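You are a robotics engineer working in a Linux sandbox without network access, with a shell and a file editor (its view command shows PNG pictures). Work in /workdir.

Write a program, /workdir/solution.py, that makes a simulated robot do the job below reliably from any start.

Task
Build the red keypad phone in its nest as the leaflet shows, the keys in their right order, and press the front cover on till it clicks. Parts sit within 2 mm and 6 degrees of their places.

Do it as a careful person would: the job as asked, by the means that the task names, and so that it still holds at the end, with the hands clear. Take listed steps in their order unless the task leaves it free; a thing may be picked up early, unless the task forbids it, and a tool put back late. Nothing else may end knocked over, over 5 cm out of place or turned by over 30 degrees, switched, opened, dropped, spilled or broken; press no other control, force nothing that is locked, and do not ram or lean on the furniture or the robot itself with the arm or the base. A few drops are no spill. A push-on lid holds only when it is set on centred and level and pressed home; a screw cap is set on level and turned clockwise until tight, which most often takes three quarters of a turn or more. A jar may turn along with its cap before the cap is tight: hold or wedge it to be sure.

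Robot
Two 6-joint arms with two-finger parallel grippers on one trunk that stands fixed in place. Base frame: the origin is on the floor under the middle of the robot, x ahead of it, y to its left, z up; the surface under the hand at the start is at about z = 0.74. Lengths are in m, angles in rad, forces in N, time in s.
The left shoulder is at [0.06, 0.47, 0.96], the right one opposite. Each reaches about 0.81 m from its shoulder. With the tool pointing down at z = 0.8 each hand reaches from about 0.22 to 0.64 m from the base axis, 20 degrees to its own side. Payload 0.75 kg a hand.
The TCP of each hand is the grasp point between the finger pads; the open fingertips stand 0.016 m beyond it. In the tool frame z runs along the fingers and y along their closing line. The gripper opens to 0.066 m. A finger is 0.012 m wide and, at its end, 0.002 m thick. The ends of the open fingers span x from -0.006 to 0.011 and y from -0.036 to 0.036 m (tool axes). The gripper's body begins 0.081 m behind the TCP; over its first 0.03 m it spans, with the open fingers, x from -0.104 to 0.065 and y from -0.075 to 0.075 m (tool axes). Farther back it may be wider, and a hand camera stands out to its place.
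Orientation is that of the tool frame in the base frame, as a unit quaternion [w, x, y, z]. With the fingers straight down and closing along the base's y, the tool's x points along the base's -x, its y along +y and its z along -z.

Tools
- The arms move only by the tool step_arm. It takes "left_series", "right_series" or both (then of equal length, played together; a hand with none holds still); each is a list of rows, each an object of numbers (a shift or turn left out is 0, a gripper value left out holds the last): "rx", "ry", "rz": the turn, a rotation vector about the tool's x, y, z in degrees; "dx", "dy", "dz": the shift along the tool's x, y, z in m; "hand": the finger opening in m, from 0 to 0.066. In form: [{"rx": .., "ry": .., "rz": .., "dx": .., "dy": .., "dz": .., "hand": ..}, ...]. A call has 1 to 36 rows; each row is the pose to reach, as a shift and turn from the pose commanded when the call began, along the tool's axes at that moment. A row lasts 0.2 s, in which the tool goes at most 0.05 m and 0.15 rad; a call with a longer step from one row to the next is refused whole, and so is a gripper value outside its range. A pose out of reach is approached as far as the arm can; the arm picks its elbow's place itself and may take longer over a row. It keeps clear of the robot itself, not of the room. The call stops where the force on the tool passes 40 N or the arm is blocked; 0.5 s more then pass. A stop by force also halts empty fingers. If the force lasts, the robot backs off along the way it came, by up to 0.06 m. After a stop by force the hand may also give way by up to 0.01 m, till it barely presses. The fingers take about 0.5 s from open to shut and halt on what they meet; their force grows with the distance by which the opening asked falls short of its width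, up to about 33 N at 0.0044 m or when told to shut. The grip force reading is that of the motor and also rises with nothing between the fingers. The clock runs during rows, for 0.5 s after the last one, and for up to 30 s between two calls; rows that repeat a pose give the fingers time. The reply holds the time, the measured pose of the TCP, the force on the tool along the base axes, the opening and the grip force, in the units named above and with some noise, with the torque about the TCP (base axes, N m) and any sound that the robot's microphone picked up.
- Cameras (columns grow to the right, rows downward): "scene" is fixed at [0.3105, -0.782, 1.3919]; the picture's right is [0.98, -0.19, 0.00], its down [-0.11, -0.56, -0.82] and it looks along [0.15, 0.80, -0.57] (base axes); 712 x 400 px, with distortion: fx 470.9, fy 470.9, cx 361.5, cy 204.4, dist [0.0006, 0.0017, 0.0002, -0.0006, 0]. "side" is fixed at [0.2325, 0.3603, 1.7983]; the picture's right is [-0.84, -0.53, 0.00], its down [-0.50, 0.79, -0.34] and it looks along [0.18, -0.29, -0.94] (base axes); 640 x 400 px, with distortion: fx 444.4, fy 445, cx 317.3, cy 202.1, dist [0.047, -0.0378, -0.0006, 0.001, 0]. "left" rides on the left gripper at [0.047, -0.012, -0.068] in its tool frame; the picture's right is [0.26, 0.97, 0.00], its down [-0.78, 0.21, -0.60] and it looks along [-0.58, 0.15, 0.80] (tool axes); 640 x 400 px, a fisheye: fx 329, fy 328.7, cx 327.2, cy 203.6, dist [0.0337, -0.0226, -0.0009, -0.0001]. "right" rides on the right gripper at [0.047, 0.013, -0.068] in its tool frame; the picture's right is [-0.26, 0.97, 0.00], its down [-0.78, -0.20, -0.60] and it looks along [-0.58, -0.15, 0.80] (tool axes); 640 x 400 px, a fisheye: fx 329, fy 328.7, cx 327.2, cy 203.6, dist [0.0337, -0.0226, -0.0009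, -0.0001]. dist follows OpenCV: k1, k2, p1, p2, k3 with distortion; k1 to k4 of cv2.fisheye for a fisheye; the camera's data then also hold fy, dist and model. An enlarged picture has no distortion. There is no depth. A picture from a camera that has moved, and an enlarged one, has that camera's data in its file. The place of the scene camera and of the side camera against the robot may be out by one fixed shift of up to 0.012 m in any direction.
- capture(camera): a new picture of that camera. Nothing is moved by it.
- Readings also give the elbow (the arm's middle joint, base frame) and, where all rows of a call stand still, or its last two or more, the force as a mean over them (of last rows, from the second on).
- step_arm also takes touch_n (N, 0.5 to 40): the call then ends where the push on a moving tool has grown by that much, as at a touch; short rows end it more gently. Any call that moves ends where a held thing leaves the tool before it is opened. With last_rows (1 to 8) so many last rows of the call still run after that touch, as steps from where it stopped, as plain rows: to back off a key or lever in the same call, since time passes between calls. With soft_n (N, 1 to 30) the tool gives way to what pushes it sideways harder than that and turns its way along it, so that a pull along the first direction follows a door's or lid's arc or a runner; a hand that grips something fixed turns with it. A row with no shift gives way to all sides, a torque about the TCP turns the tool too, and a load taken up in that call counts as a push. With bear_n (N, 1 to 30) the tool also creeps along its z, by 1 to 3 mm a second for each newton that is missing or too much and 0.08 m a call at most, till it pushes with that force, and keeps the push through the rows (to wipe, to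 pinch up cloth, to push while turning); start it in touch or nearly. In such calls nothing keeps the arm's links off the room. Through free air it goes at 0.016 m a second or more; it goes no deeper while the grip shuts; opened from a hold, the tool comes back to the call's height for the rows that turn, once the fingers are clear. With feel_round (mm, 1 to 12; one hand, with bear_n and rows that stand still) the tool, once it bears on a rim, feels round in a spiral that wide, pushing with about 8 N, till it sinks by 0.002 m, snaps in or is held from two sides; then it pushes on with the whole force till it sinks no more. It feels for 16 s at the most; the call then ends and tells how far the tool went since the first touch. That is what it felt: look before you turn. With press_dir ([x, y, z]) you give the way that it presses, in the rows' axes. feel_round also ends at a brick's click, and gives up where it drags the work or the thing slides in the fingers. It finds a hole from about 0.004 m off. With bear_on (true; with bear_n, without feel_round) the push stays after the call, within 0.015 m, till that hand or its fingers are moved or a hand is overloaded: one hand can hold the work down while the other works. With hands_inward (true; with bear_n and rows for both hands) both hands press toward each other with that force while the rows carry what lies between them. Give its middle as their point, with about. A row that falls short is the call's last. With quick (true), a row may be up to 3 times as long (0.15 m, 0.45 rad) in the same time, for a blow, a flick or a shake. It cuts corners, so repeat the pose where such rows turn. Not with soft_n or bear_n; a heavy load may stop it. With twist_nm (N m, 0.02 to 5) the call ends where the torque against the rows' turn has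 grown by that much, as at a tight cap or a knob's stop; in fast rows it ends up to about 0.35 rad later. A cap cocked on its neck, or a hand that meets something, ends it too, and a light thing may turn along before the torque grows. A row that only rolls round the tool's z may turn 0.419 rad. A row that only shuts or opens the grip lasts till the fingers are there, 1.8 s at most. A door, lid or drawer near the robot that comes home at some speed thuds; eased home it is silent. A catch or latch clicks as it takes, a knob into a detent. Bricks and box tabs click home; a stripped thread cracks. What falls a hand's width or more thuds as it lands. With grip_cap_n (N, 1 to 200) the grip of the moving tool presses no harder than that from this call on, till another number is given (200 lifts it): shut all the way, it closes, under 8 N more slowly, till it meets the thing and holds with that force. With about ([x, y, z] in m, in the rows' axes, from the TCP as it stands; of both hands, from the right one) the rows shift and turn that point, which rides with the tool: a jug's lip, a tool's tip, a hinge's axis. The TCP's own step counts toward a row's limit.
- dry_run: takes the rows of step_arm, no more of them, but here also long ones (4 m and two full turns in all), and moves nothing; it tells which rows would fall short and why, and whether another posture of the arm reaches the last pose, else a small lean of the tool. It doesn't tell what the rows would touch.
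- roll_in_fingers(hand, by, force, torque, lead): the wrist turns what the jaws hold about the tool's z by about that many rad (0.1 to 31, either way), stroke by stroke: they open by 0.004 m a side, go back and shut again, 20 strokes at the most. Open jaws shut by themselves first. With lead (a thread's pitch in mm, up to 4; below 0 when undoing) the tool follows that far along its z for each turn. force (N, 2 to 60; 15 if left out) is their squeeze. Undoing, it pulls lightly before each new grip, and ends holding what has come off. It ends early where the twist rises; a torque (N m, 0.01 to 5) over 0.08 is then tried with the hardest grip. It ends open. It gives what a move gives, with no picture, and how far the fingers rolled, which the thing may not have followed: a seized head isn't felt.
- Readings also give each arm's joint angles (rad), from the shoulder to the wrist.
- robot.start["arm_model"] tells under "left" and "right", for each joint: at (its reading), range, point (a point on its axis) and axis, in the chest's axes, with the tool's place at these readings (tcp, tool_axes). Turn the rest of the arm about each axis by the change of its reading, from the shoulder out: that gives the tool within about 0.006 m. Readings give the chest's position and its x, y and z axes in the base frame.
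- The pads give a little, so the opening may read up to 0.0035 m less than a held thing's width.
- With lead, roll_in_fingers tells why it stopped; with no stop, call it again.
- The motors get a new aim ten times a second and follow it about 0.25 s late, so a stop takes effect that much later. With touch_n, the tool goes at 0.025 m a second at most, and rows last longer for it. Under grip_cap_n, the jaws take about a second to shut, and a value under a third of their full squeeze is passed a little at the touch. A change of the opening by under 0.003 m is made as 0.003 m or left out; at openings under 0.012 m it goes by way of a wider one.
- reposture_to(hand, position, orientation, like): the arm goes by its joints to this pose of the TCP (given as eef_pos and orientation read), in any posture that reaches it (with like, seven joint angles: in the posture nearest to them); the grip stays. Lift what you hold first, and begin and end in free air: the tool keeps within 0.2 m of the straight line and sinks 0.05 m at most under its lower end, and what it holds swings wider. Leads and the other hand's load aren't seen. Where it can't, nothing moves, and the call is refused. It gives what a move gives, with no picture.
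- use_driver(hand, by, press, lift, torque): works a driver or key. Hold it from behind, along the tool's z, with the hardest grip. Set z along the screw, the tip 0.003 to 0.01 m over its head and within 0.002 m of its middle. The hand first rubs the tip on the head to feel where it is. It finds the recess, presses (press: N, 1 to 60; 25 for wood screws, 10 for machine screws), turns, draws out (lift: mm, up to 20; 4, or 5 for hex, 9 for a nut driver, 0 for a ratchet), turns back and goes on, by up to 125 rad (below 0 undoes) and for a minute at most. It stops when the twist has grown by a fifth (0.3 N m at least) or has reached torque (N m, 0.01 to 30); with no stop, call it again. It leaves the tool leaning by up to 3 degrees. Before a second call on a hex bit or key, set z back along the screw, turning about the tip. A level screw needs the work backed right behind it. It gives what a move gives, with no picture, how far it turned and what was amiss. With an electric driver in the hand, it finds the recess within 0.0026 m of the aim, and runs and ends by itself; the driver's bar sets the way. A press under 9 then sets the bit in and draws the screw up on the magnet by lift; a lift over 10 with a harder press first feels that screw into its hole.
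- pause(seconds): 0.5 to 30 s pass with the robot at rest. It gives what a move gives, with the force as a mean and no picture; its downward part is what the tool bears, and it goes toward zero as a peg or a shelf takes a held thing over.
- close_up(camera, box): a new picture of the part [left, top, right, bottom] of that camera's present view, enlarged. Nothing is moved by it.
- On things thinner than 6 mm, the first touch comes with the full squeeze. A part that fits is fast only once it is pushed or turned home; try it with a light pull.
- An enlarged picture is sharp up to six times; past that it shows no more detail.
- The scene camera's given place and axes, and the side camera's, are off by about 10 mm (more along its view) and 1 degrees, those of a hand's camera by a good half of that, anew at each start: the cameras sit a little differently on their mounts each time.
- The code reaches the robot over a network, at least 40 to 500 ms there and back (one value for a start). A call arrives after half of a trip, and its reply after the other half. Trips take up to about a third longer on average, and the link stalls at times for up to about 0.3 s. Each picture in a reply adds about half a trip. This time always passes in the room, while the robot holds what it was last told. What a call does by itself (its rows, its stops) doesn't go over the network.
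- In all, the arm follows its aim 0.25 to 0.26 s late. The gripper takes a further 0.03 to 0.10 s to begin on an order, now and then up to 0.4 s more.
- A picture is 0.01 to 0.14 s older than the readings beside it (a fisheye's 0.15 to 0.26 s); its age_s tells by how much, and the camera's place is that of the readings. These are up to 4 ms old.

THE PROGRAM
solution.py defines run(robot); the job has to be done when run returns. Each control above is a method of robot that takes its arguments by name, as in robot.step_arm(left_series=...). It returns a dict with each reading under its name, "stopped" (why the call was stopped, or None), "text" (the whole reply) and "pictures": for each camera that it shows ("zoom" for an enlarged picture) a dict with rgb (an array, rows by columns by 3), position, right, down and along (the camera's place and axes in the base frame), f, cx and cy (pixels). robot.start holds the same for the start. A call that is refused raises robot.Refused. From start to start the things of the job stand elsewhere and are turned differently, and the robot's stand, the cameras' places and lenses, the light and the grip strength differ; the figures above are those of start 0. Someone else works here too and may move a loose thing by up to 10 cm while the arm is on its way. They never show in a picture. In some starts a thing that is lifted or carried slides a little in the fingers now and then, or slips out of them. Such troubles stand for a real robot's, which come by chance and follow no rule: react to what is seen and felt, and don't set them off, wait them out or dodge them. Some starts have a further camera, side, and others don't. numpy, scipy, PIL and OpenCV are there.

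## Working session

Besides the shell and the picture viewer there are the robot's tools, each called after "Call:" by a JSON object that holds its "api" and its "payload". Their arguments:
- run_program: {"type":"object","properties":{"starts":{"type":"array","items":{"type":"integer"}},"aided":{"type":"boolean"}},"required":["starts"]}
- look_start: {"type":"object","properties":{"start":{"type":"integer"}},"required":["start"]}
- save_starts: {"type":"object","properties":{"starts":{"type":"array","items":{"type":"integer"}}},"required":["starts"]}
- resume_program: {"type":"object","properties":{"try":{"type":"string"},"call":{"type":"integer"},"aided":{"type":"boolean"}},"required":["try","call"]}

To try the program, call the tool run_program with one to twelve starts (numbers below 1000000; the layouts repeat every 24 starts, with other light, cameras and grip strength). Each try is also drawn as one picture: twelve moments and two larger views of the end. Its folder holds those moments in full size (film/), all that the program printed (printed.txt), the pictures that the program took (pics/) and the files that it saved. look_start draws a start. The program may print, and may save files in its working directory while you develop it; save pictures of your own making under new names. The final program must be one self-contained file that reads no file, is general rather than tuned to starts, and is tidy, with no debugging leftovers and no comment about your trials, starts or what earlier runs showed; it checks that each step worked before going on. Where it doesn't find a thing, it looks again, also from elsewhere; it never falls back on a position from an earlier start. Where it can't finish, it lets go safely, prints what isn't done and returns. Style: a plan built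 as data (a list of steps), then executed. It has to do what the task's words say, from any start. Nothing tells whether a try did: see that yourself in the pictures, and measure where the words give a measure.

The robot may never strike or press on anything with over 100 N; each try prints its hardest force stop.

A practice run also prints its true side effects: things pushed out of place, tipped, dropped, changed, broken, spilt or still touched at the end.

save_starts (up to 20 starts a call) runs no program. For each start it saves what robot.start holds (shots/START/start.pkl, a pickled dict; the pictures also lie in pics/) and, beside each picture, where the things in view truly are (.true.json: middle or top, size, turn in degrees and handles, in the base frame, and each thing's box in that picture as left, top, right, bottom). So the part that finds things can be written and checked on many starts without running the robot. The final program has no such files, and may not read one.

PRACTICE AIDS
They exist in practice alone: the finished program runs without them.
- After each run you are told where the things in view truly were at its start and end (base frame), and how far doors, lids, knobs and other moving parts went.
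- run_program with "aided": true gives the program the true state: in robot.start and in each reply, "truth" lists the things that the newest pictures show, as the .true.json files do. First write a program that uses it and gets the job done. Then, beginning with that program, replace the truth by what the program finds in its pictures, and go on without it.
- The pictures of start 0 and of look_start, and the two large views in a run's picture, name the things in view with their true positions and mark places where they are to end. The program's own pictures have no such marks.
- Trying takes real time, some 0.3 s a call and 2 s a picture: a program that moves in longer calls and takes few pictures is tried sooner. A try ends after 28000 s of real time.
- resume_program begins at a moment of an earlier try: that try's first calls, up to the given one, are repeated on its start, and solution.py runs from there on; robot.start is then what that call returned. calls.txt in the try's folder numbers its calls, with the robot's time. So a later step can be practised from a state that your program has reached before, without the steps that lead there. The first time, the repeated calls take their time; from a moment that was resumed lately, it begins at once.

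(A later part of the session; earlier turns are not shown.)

View /workdir/dev/v.png

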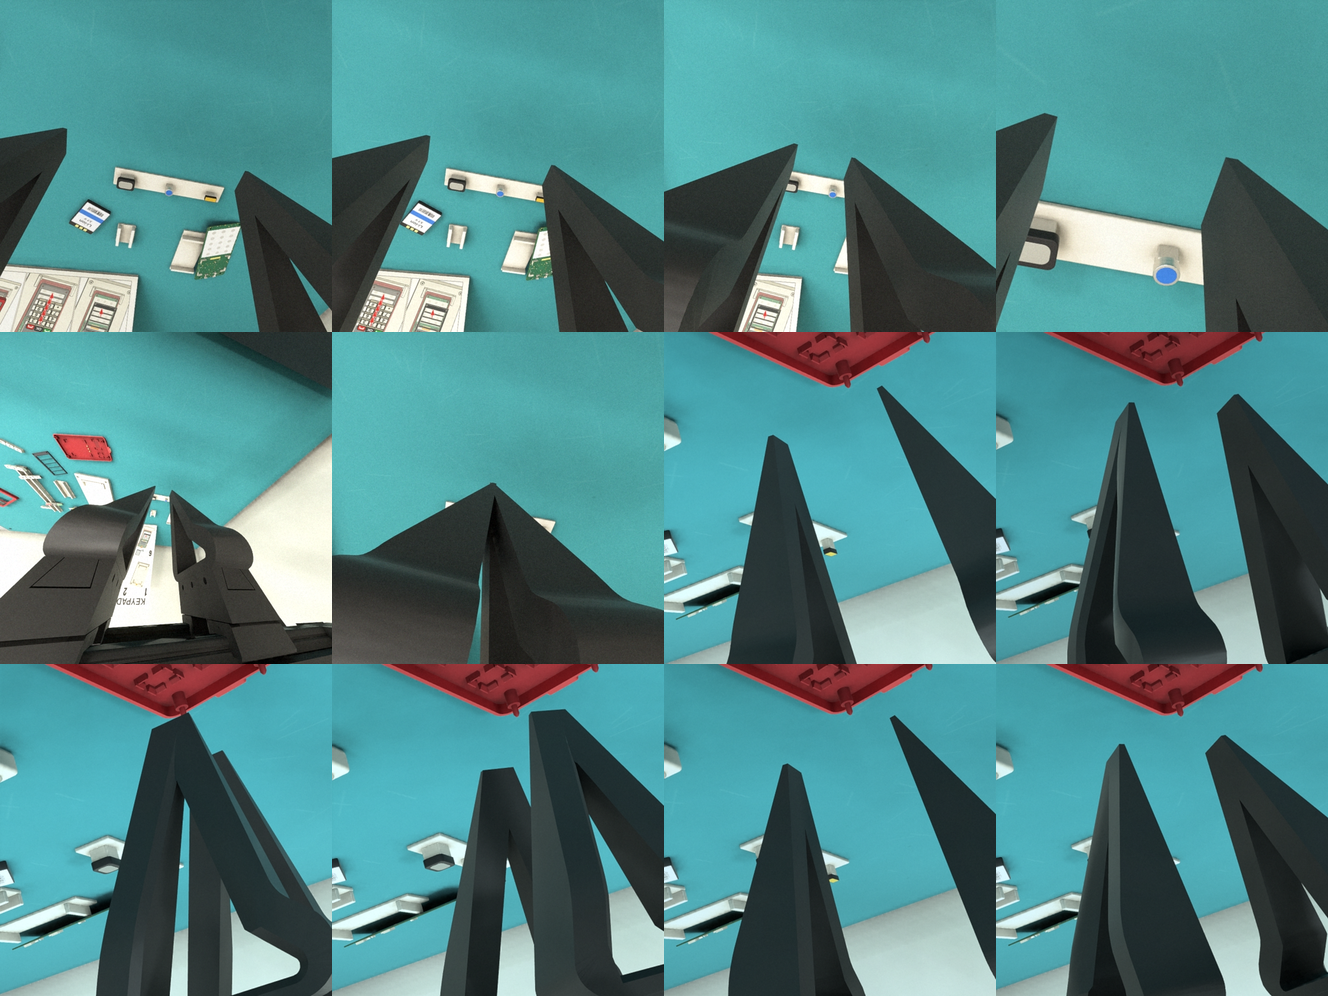

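```bash
cd /workdir; ls dev runs; wc -l dev/*.py
```

```text
dev:
an1.py
an2.py
boot.pkl
boot.py
e1.py
e2.py
e3.py
e4.py
e5.py
eng.py
fp.py
klib.py
mk.sh
models.py
mont.py
ov.py
par.json
plot.py
pm.py
rv.py
v.png

runs:
002_start1
004_start0
005_start0
006_start0
007_start0
008_start0
009_start1
009_start12
010_start0
010_start12
010_start2
010_start7
   10 dev/an1.py
    7 dev/an2.py
   24 dev/boot.py
   19 dev/e1.py
   14 dev/e2.py
   11 dev/e3.py
   27 dev/e4.py
   42 dev/e5.py
  133 dev/eng.py
   21 dev/fp.py
  121 dev/klib.py
   13 dev/models.py
    9 dev/mont.py
    6 dev/ov.py
   18 dev/plot.py
   89 dev/pm.py
    5 dev/rv.py
  569 total
```

```bash
cd /workdir; cat dev/klib.py; cat dev/e5.py
```

```text
import numpy as np, pickle, cv2
from scipy.spatial.transform import Rotation as Rot
def rot(axis,a): return Rot.from_rotvec(np.asarray(axis,float)*a).as_matrix()
def RX(d): return rot([1,0,0],np.radians(d))
def RY(d): return rot([0,1,0],np.radians(d))
def RZ(d): return rot([0,0,1],np.radians(d))
def pose(R=None,p=(0,0,0)):
    T=np.eye(4); T[:3,3]=p
    if R is not None: T[:3,:3]=R
    return T
def inv(T): return pose(T[:3,:3].T,-T[:3,:3].T@T[:3,3])
def rv(R): return Rot.from_matrix(R).as_rotvec()
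DOWN=np.diag([-1.,1,-1])
def tool(p,yaw=0,lean=0,roll=0):
    "lean>0: fingers point to the tool's -x (away from the camera side)"
    return pose(RZ(yaw)@DOWN@RY(-lean)@RX(roll),p)
def read_pose(r,h):
    w,x,y,z=r[h+'_orientation']
    return pose(Rot.from_quat([x,y,z,w]).as_matrix(),r[h+'_eef_pos'])
class Kin:
    def __init__(s,m):
        k=[0,1,3,4,5,6]
        s.q0=np.array(m['at'])[k]; s.rng=np.array(m['range'])[k]
        s.pt=np.array(m['point'])[k]+[0,0,0.96]; s.ax=np.array(m['axis'])[k]; s.ax/=np.linalg.norm(s.ax,axis=1)[:,None]
        s.T0=pose(Rot.from_matrix(np.array(m['tool_axes']).T).as_matrix(),np.array(m['tcp'])+[0,0,0.96])
    def fk(s,q,full=False):
        T=np.eye(4); A=[];P=[]
        for i in range(6):
            A.append(T[:3,:3]@s.ax[i]); P.append(T[:3,:3]@s.pt[i]+T[:3,3])
            R=rot(s.ax[i],q[i]-s.q0[i]); T=T@pose(R,s.pt[i]-R@s.pt[i])
        T=T@s.T0
        return (T,np.array(A),np.array(P)) if full else T
def q6(r,h): return np.array(r[h+'_joint angles'])[[0,1,3,4,5,6]]
class Bot:
    def __init__(s,robot):
        s.r=robot; s.last=robot.start; s.log=[('start',robot.start)]
        s.cmd={h:read_pose(robot.start,h) for h in('left','right')}
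    def call(s,name,**k):
        r=getattr(s.r,name)(**k)
        if 'left_eef_pos' in r: s.last=r
        s.log.append((name,k,{a:(b if a!='pictures' else {c:{d:e for d,e in p.items() if d!='rgb'} for c,p in b.items()}) for a,b in r.items() if a!='text'},{h:T.copy() for h,T in s.cmd.items()}))
        return r
    def goto(s,h,T,hand=None,step=0.03,astep=0.12,hold=0,**k):
        while True:
            C=s.cmd[h]; D=inv(C)@T; v=rv(D[:3,:3]); d=D[:3,3]
            n=max(1,int(np.ceil(max(np.linalg.norm(d)/step,np.linalg.norm(v)/astep))))
            m=min(n,36-hold)
            rows=[dict(zip(('dx','dy','dz','rx','ry','rz'),map(float,np.r_[d*i/n,np.degrees(v)*i/n]))) for i in list(range(1,m+1))+[m]*hold]
            if hand is not None:
                for w in rows: w['hand']=hand
            s.cmd[h]=C@pose(Rot.from_rotvec(v*m/n).as_matrix(),d*m/n)
            r=s.call('step_arm',**{h+'_series':rows},**k)
            if r['stopped'] or any('reach' in a for a in r): print('!!',r['stopped'],[ (a,r[a]) for a in r if 'reach' in a]); s.cmd[h]=read_pose(r,h); return r
            if m==n: return r
    def save(s): pickle.dump(s.log[1:],open('log.pkl','wb')); pickle.dump({k:v for k,v in s.log[0][1].items() if k!='pictures'},open('start.pkl','wb'))
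SH={'left':np.array([0.06,0.47,0.96]),'right':np.array([0.06,-0.47,0.96])}
SG={'left':np.array([-1,1,1,-1,1,-1.]),'right':np.ones(6)}
LO=np.array([-3.05,-1.81,0.32,-3.05,-1.83,-3.03]); HI=np.array([3.05,1.22,3.1,3.05,2.19,3.03])
def rz(a): c,s=np.cos(a),np.sin(a); return np.array([[c,-s,0],[s,c,0],[0,0,1.]])
def ry(a): c,s=np.cos(a),np.sin(a); return np.array([[c,0,s],[0,1.,0],[-s,0,c]])
def fk(h,q):
    R=rz(q[0])@ry(q[1]); p=SH[h]+R@[0.06,0,0.3]; R=R@ry(q[2]); p=p+R[:,2]*0.3
    R=R@rz(q[3])@ry(q[4])@rz(q[5])
    return pose(R,p+R[:,2]*0.2)
def ik(h,T):
    w=T[:3,3]-0.2*T[:3,2]-SH[h]; r=np.hypot(w[0],w[1]); d=np.linalg.norm(w); a=np.hypot(.06,.3); o=np.arctan2(.06,.3)
    c=(d*d-a*a-.09)/(2*a*.3)
    if abs(c)>1: return None
    b=np.arccos(c); q1=np.arctan2(w[1],w[0]); q2=np.arctan2(r,w[2])-np.arctan2(.3*np.sin(b),a+.3*c)-o; q3=b+o
    M=(rz(q1)@ry(q2+q3)).T@T[:3,:3]
    q=np.array([q1,q2,q3,np.arctan2(M[1,2],M[0,2]),np.arccos(np.clip(M[2,2],-1,1)),np.arctan2(M[2,1],-M[2,0])])
    return q if np.all(q>LO) and np.all(q<HI) else None
def qc(r,h): return q6(r,h)*SG[h]
def jmove(b,h,T,hand=None,hold=0,step=0.10,**k):
    qa=ik(h,b.cmd[h]); qb=ik(h,T) if np.ndim(T)==2 else T
    if qa is None or qb is None: print('no ik',qa,qb); return None
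    n=1
    while True:
        P=[fk(h,qa+(qb-qa)*i/n) for i in range(n+1)]
        if all(np.linalg.norm(A[:3,3]-B[:3,3])<0.04 and np.linalg.norm(rv(A[:3,:3].T@B[:3,:3]))<0.13 for A,B in zip(P,P[1:])) and np.abs(qb-qa).max()/n<0.2: break
        n+=1
    P=P[1:]+[P[-1]]*hold
    while P:
        now,P=P[:20],P[20:]
        rows=[]
        for A in now:
            D=inv(b.cmd[h])@A
            rows.append(dict(zip(('dx','dy','dz','rx','ry','rz'),map(float,np.r_[D[:3,3],np.degrees(rv(D[:3,:3]))]))))
            if hand is not None: rows[-1]['hand']=hand
        b.cmd[h]=now[-1]
        r=b.call('step_arm',**{h+'_series':rows},**k)
        if r['stopped'] or any('reach' in a for a in r): print('!!',r['stopped'],[ (a,r[a]) for a in r if 'reach' in a]); return r
    return r
CAM={'left':pose(Rot.from_matrix(np.array([[0.2538,0.9673,0.001],[-0.7755,0.2044,-0.5974],[-0.578,0.1505,0.802]]).T).as_matrix(),[0.0475,-0.012,-0.0677]),
     'right':pose(Rot.from_matrix(np.array([[-0.2578,0.9662,0.0],[-0.7755,-0.2044,-0.5974],[-0.578,-0.153,0.802]]).T).as_matrix(),[0.0475,0.013,-0.0677])}
KF=np.array([[329,0,327.2],[0,328.7,203.6],[0,0,1]]); DF=np.array([0.0337,-0.0226,-0.0009,-0.0001])
def fish(v):
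    v=np.atleast_2d(v); r=np.hypot(v[:,0],v[:,1])+1e-12; t=np.arctan2(r,v[:,2]); d=t*(1+DF[0]*t**2+DF[1]*t**4+DF[2]*t**6+DF[3]*t**8)
    return np.c_[329*d*v[:,0]/r+327.2,328.7*d*v[:,1]/r+203.6]
def zoom(b,h,p,rad):
    C=read_pose(b.last,h)@CAM[h]; v=(inv(C)@np.r_[p,1])[:3]; u=fish(v)[0]; a=329*rad/np.linalg.norm(v)
    return b.call('close_up',camera=h,box=[int(np.clip(x,0,m)) for x,m in zip((u[0]-a,u[1]-a,u[0]+a,u[1]+a),(640,400,640,400))])
def view_pose(h,p,d,dist,qnow=None,zmin=0.785):
    "tool pose whose camera sees p from direction d (unit, toward the camera), above the fingers"
    best=None
    d=np.array(d,float); d/=np.linalg.norm(d)
    for up in (10,15,20):
      for sp in range(0,360,10):
        z=-d; x=np.cross([0,1,0.001],z); x/=np.linalg.norm(x); R=np.c_[x,np.cross(z,x),z]@RZ(sp)@RX(-up)
        T=pose(R,np.array(p)+d*dist)@inv(CAM[h]); q=ik(h,T)
        if q is None or q[2]<0.5: continue
        pts=np.array([[0,y,0.016,1] for y in(-.036,.036)]+[[x,y,z,1] for x in(-.104,.065) for y in(-.075,.075) for z in(-.081,-.13)])@T.T
        if pts[:,2].min()<zmin or pts[:,0].max()>0.70: continue
        c=abs(q[3])+np.arccos(-T[2,2])*2+(0 if qnow is None else 0.3*np.abs(q-qnow).sum())
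        if best is None or c<best[0]: best=(c,T)
    return None if best is None else best[1]
def jac(h,q):
    T=fk(h,q); J=np.zeros((6,6))
    for i in range(6):
        d=np.zeros(6); d[i]=1e-6; U=fk(h,q+d); J[:3,i]=(U[:3,3]-T[:3,3])/1e-6; J[3:,i]=rv(U[:3,:3]@T[:3,:3].T)/1e-6
    return J
def safe(T,zmin=0.79):
    pts=np.array([[0,y,0.016,1] for y in(-.036,.036)]+[[x,y,z,1] for x in(-.104,.065) for y in(-.075,.075) for z in(-.081,-.13)])@T.T
    return pts[:,2].min()>zmin and pts[:,0].max()<0.69
def run(robot):
    b=Bot(robot); rng=np.random.default_rng(3)
    tr={t['name']:t for t in robot.start['truth']}
    oy=tr['ringer speaker']['centre'][1]-0.232; N=np.array([0.54,0.012+oy,0.75])
    home={'left':tool([0.36,0.3,0.92]),'right':tool([0.36,-0.3,0.92])}
    jmove(b,'right',home['right']); jmove(b,'left',home['left'])
    if oy>0.02:
        for h in('left','right'):
            for o in (0.066,0.045,0.02,0.0):
                jmove(b,h,home[h],hand=o,hold=5)
                T=read_pose(b.last,h)
                zoom(b,h,T[:3,3]+T[:3,2]*0.005,0.045)
                if o==0.02: zoom(b,h,T[:3,3]+T[:3,2]*0.012,0.018); b.call('close_up',camera=h,box=[0,0,640,400])
        P=np.array([0.36,0.05,0.80])
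        for yaw in(90,45,0,-45,-90,-135):
            jmove(b,'left',tool(P+[0,0,0.016],yaw),hand=0.03,hold=3)
            if yaw==90:
                for d in ((-0.3,-1,0.35),(-0.3,-1,0.5),(-0.3,-1,0.7)):
                    V=view_pose('right',P,d,0.22,zmin=0.775)
                    if V is not None: break
                jmove(b,'right',V,hand=0.066,hold=3)
            zoom(b,'right',P+[0,0,0.015],0.045)
        b.save(); return
    for h in('left','right'):
        n=0
        while n<26:
            p=np.array([rng.uniform(0.3,0.6),rng.uniform(-0.15,0.15)+(0.06 if h=='left' else -0.06),rng.uniform(0.82,0.93)])
            T=tool(p,rng.uniform(-180,180),rng.uniform(-35,35),rng.uniform(-15,15)); q=ik(h,T)
            if q is None or q[2]<0.5 or not safe(T): continue
            C=inv(T@CAM[h]); u=fish(np.array([(C@np.r_[N+[a*.085,c*.05,0],1])[:3] for a in(1,-1) for c in(1,-1)]))
            if u[:,1].min()<10 or u[:,1].max()>250 or u[:,0].min()<130 or u[:,0].max()>520: continue
            qa=ik(h,b.cmd[h])
            if not all(safe(fk(h,qa+(q-qa)*t),0.78) for t in np.linspace(0,1,12)): continue
            n+=1; jmove(b,h,T,hold=2); zoom(b,h,N,0.105)
            if n%5==0:
                for s in(1,-1):
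                    jmove(b,h,q+s*np.array([.04,-.03,.05,.06,.06,.06])); jmove(b,h,q,hold=2); zoom(b,h,N,0.105)
        U=b.cmd[h].copy(); U[2,3]=max(0.88,U[2,3]); jmove(b,h,U); jmove(b,h,home[h])
    b.save()
```

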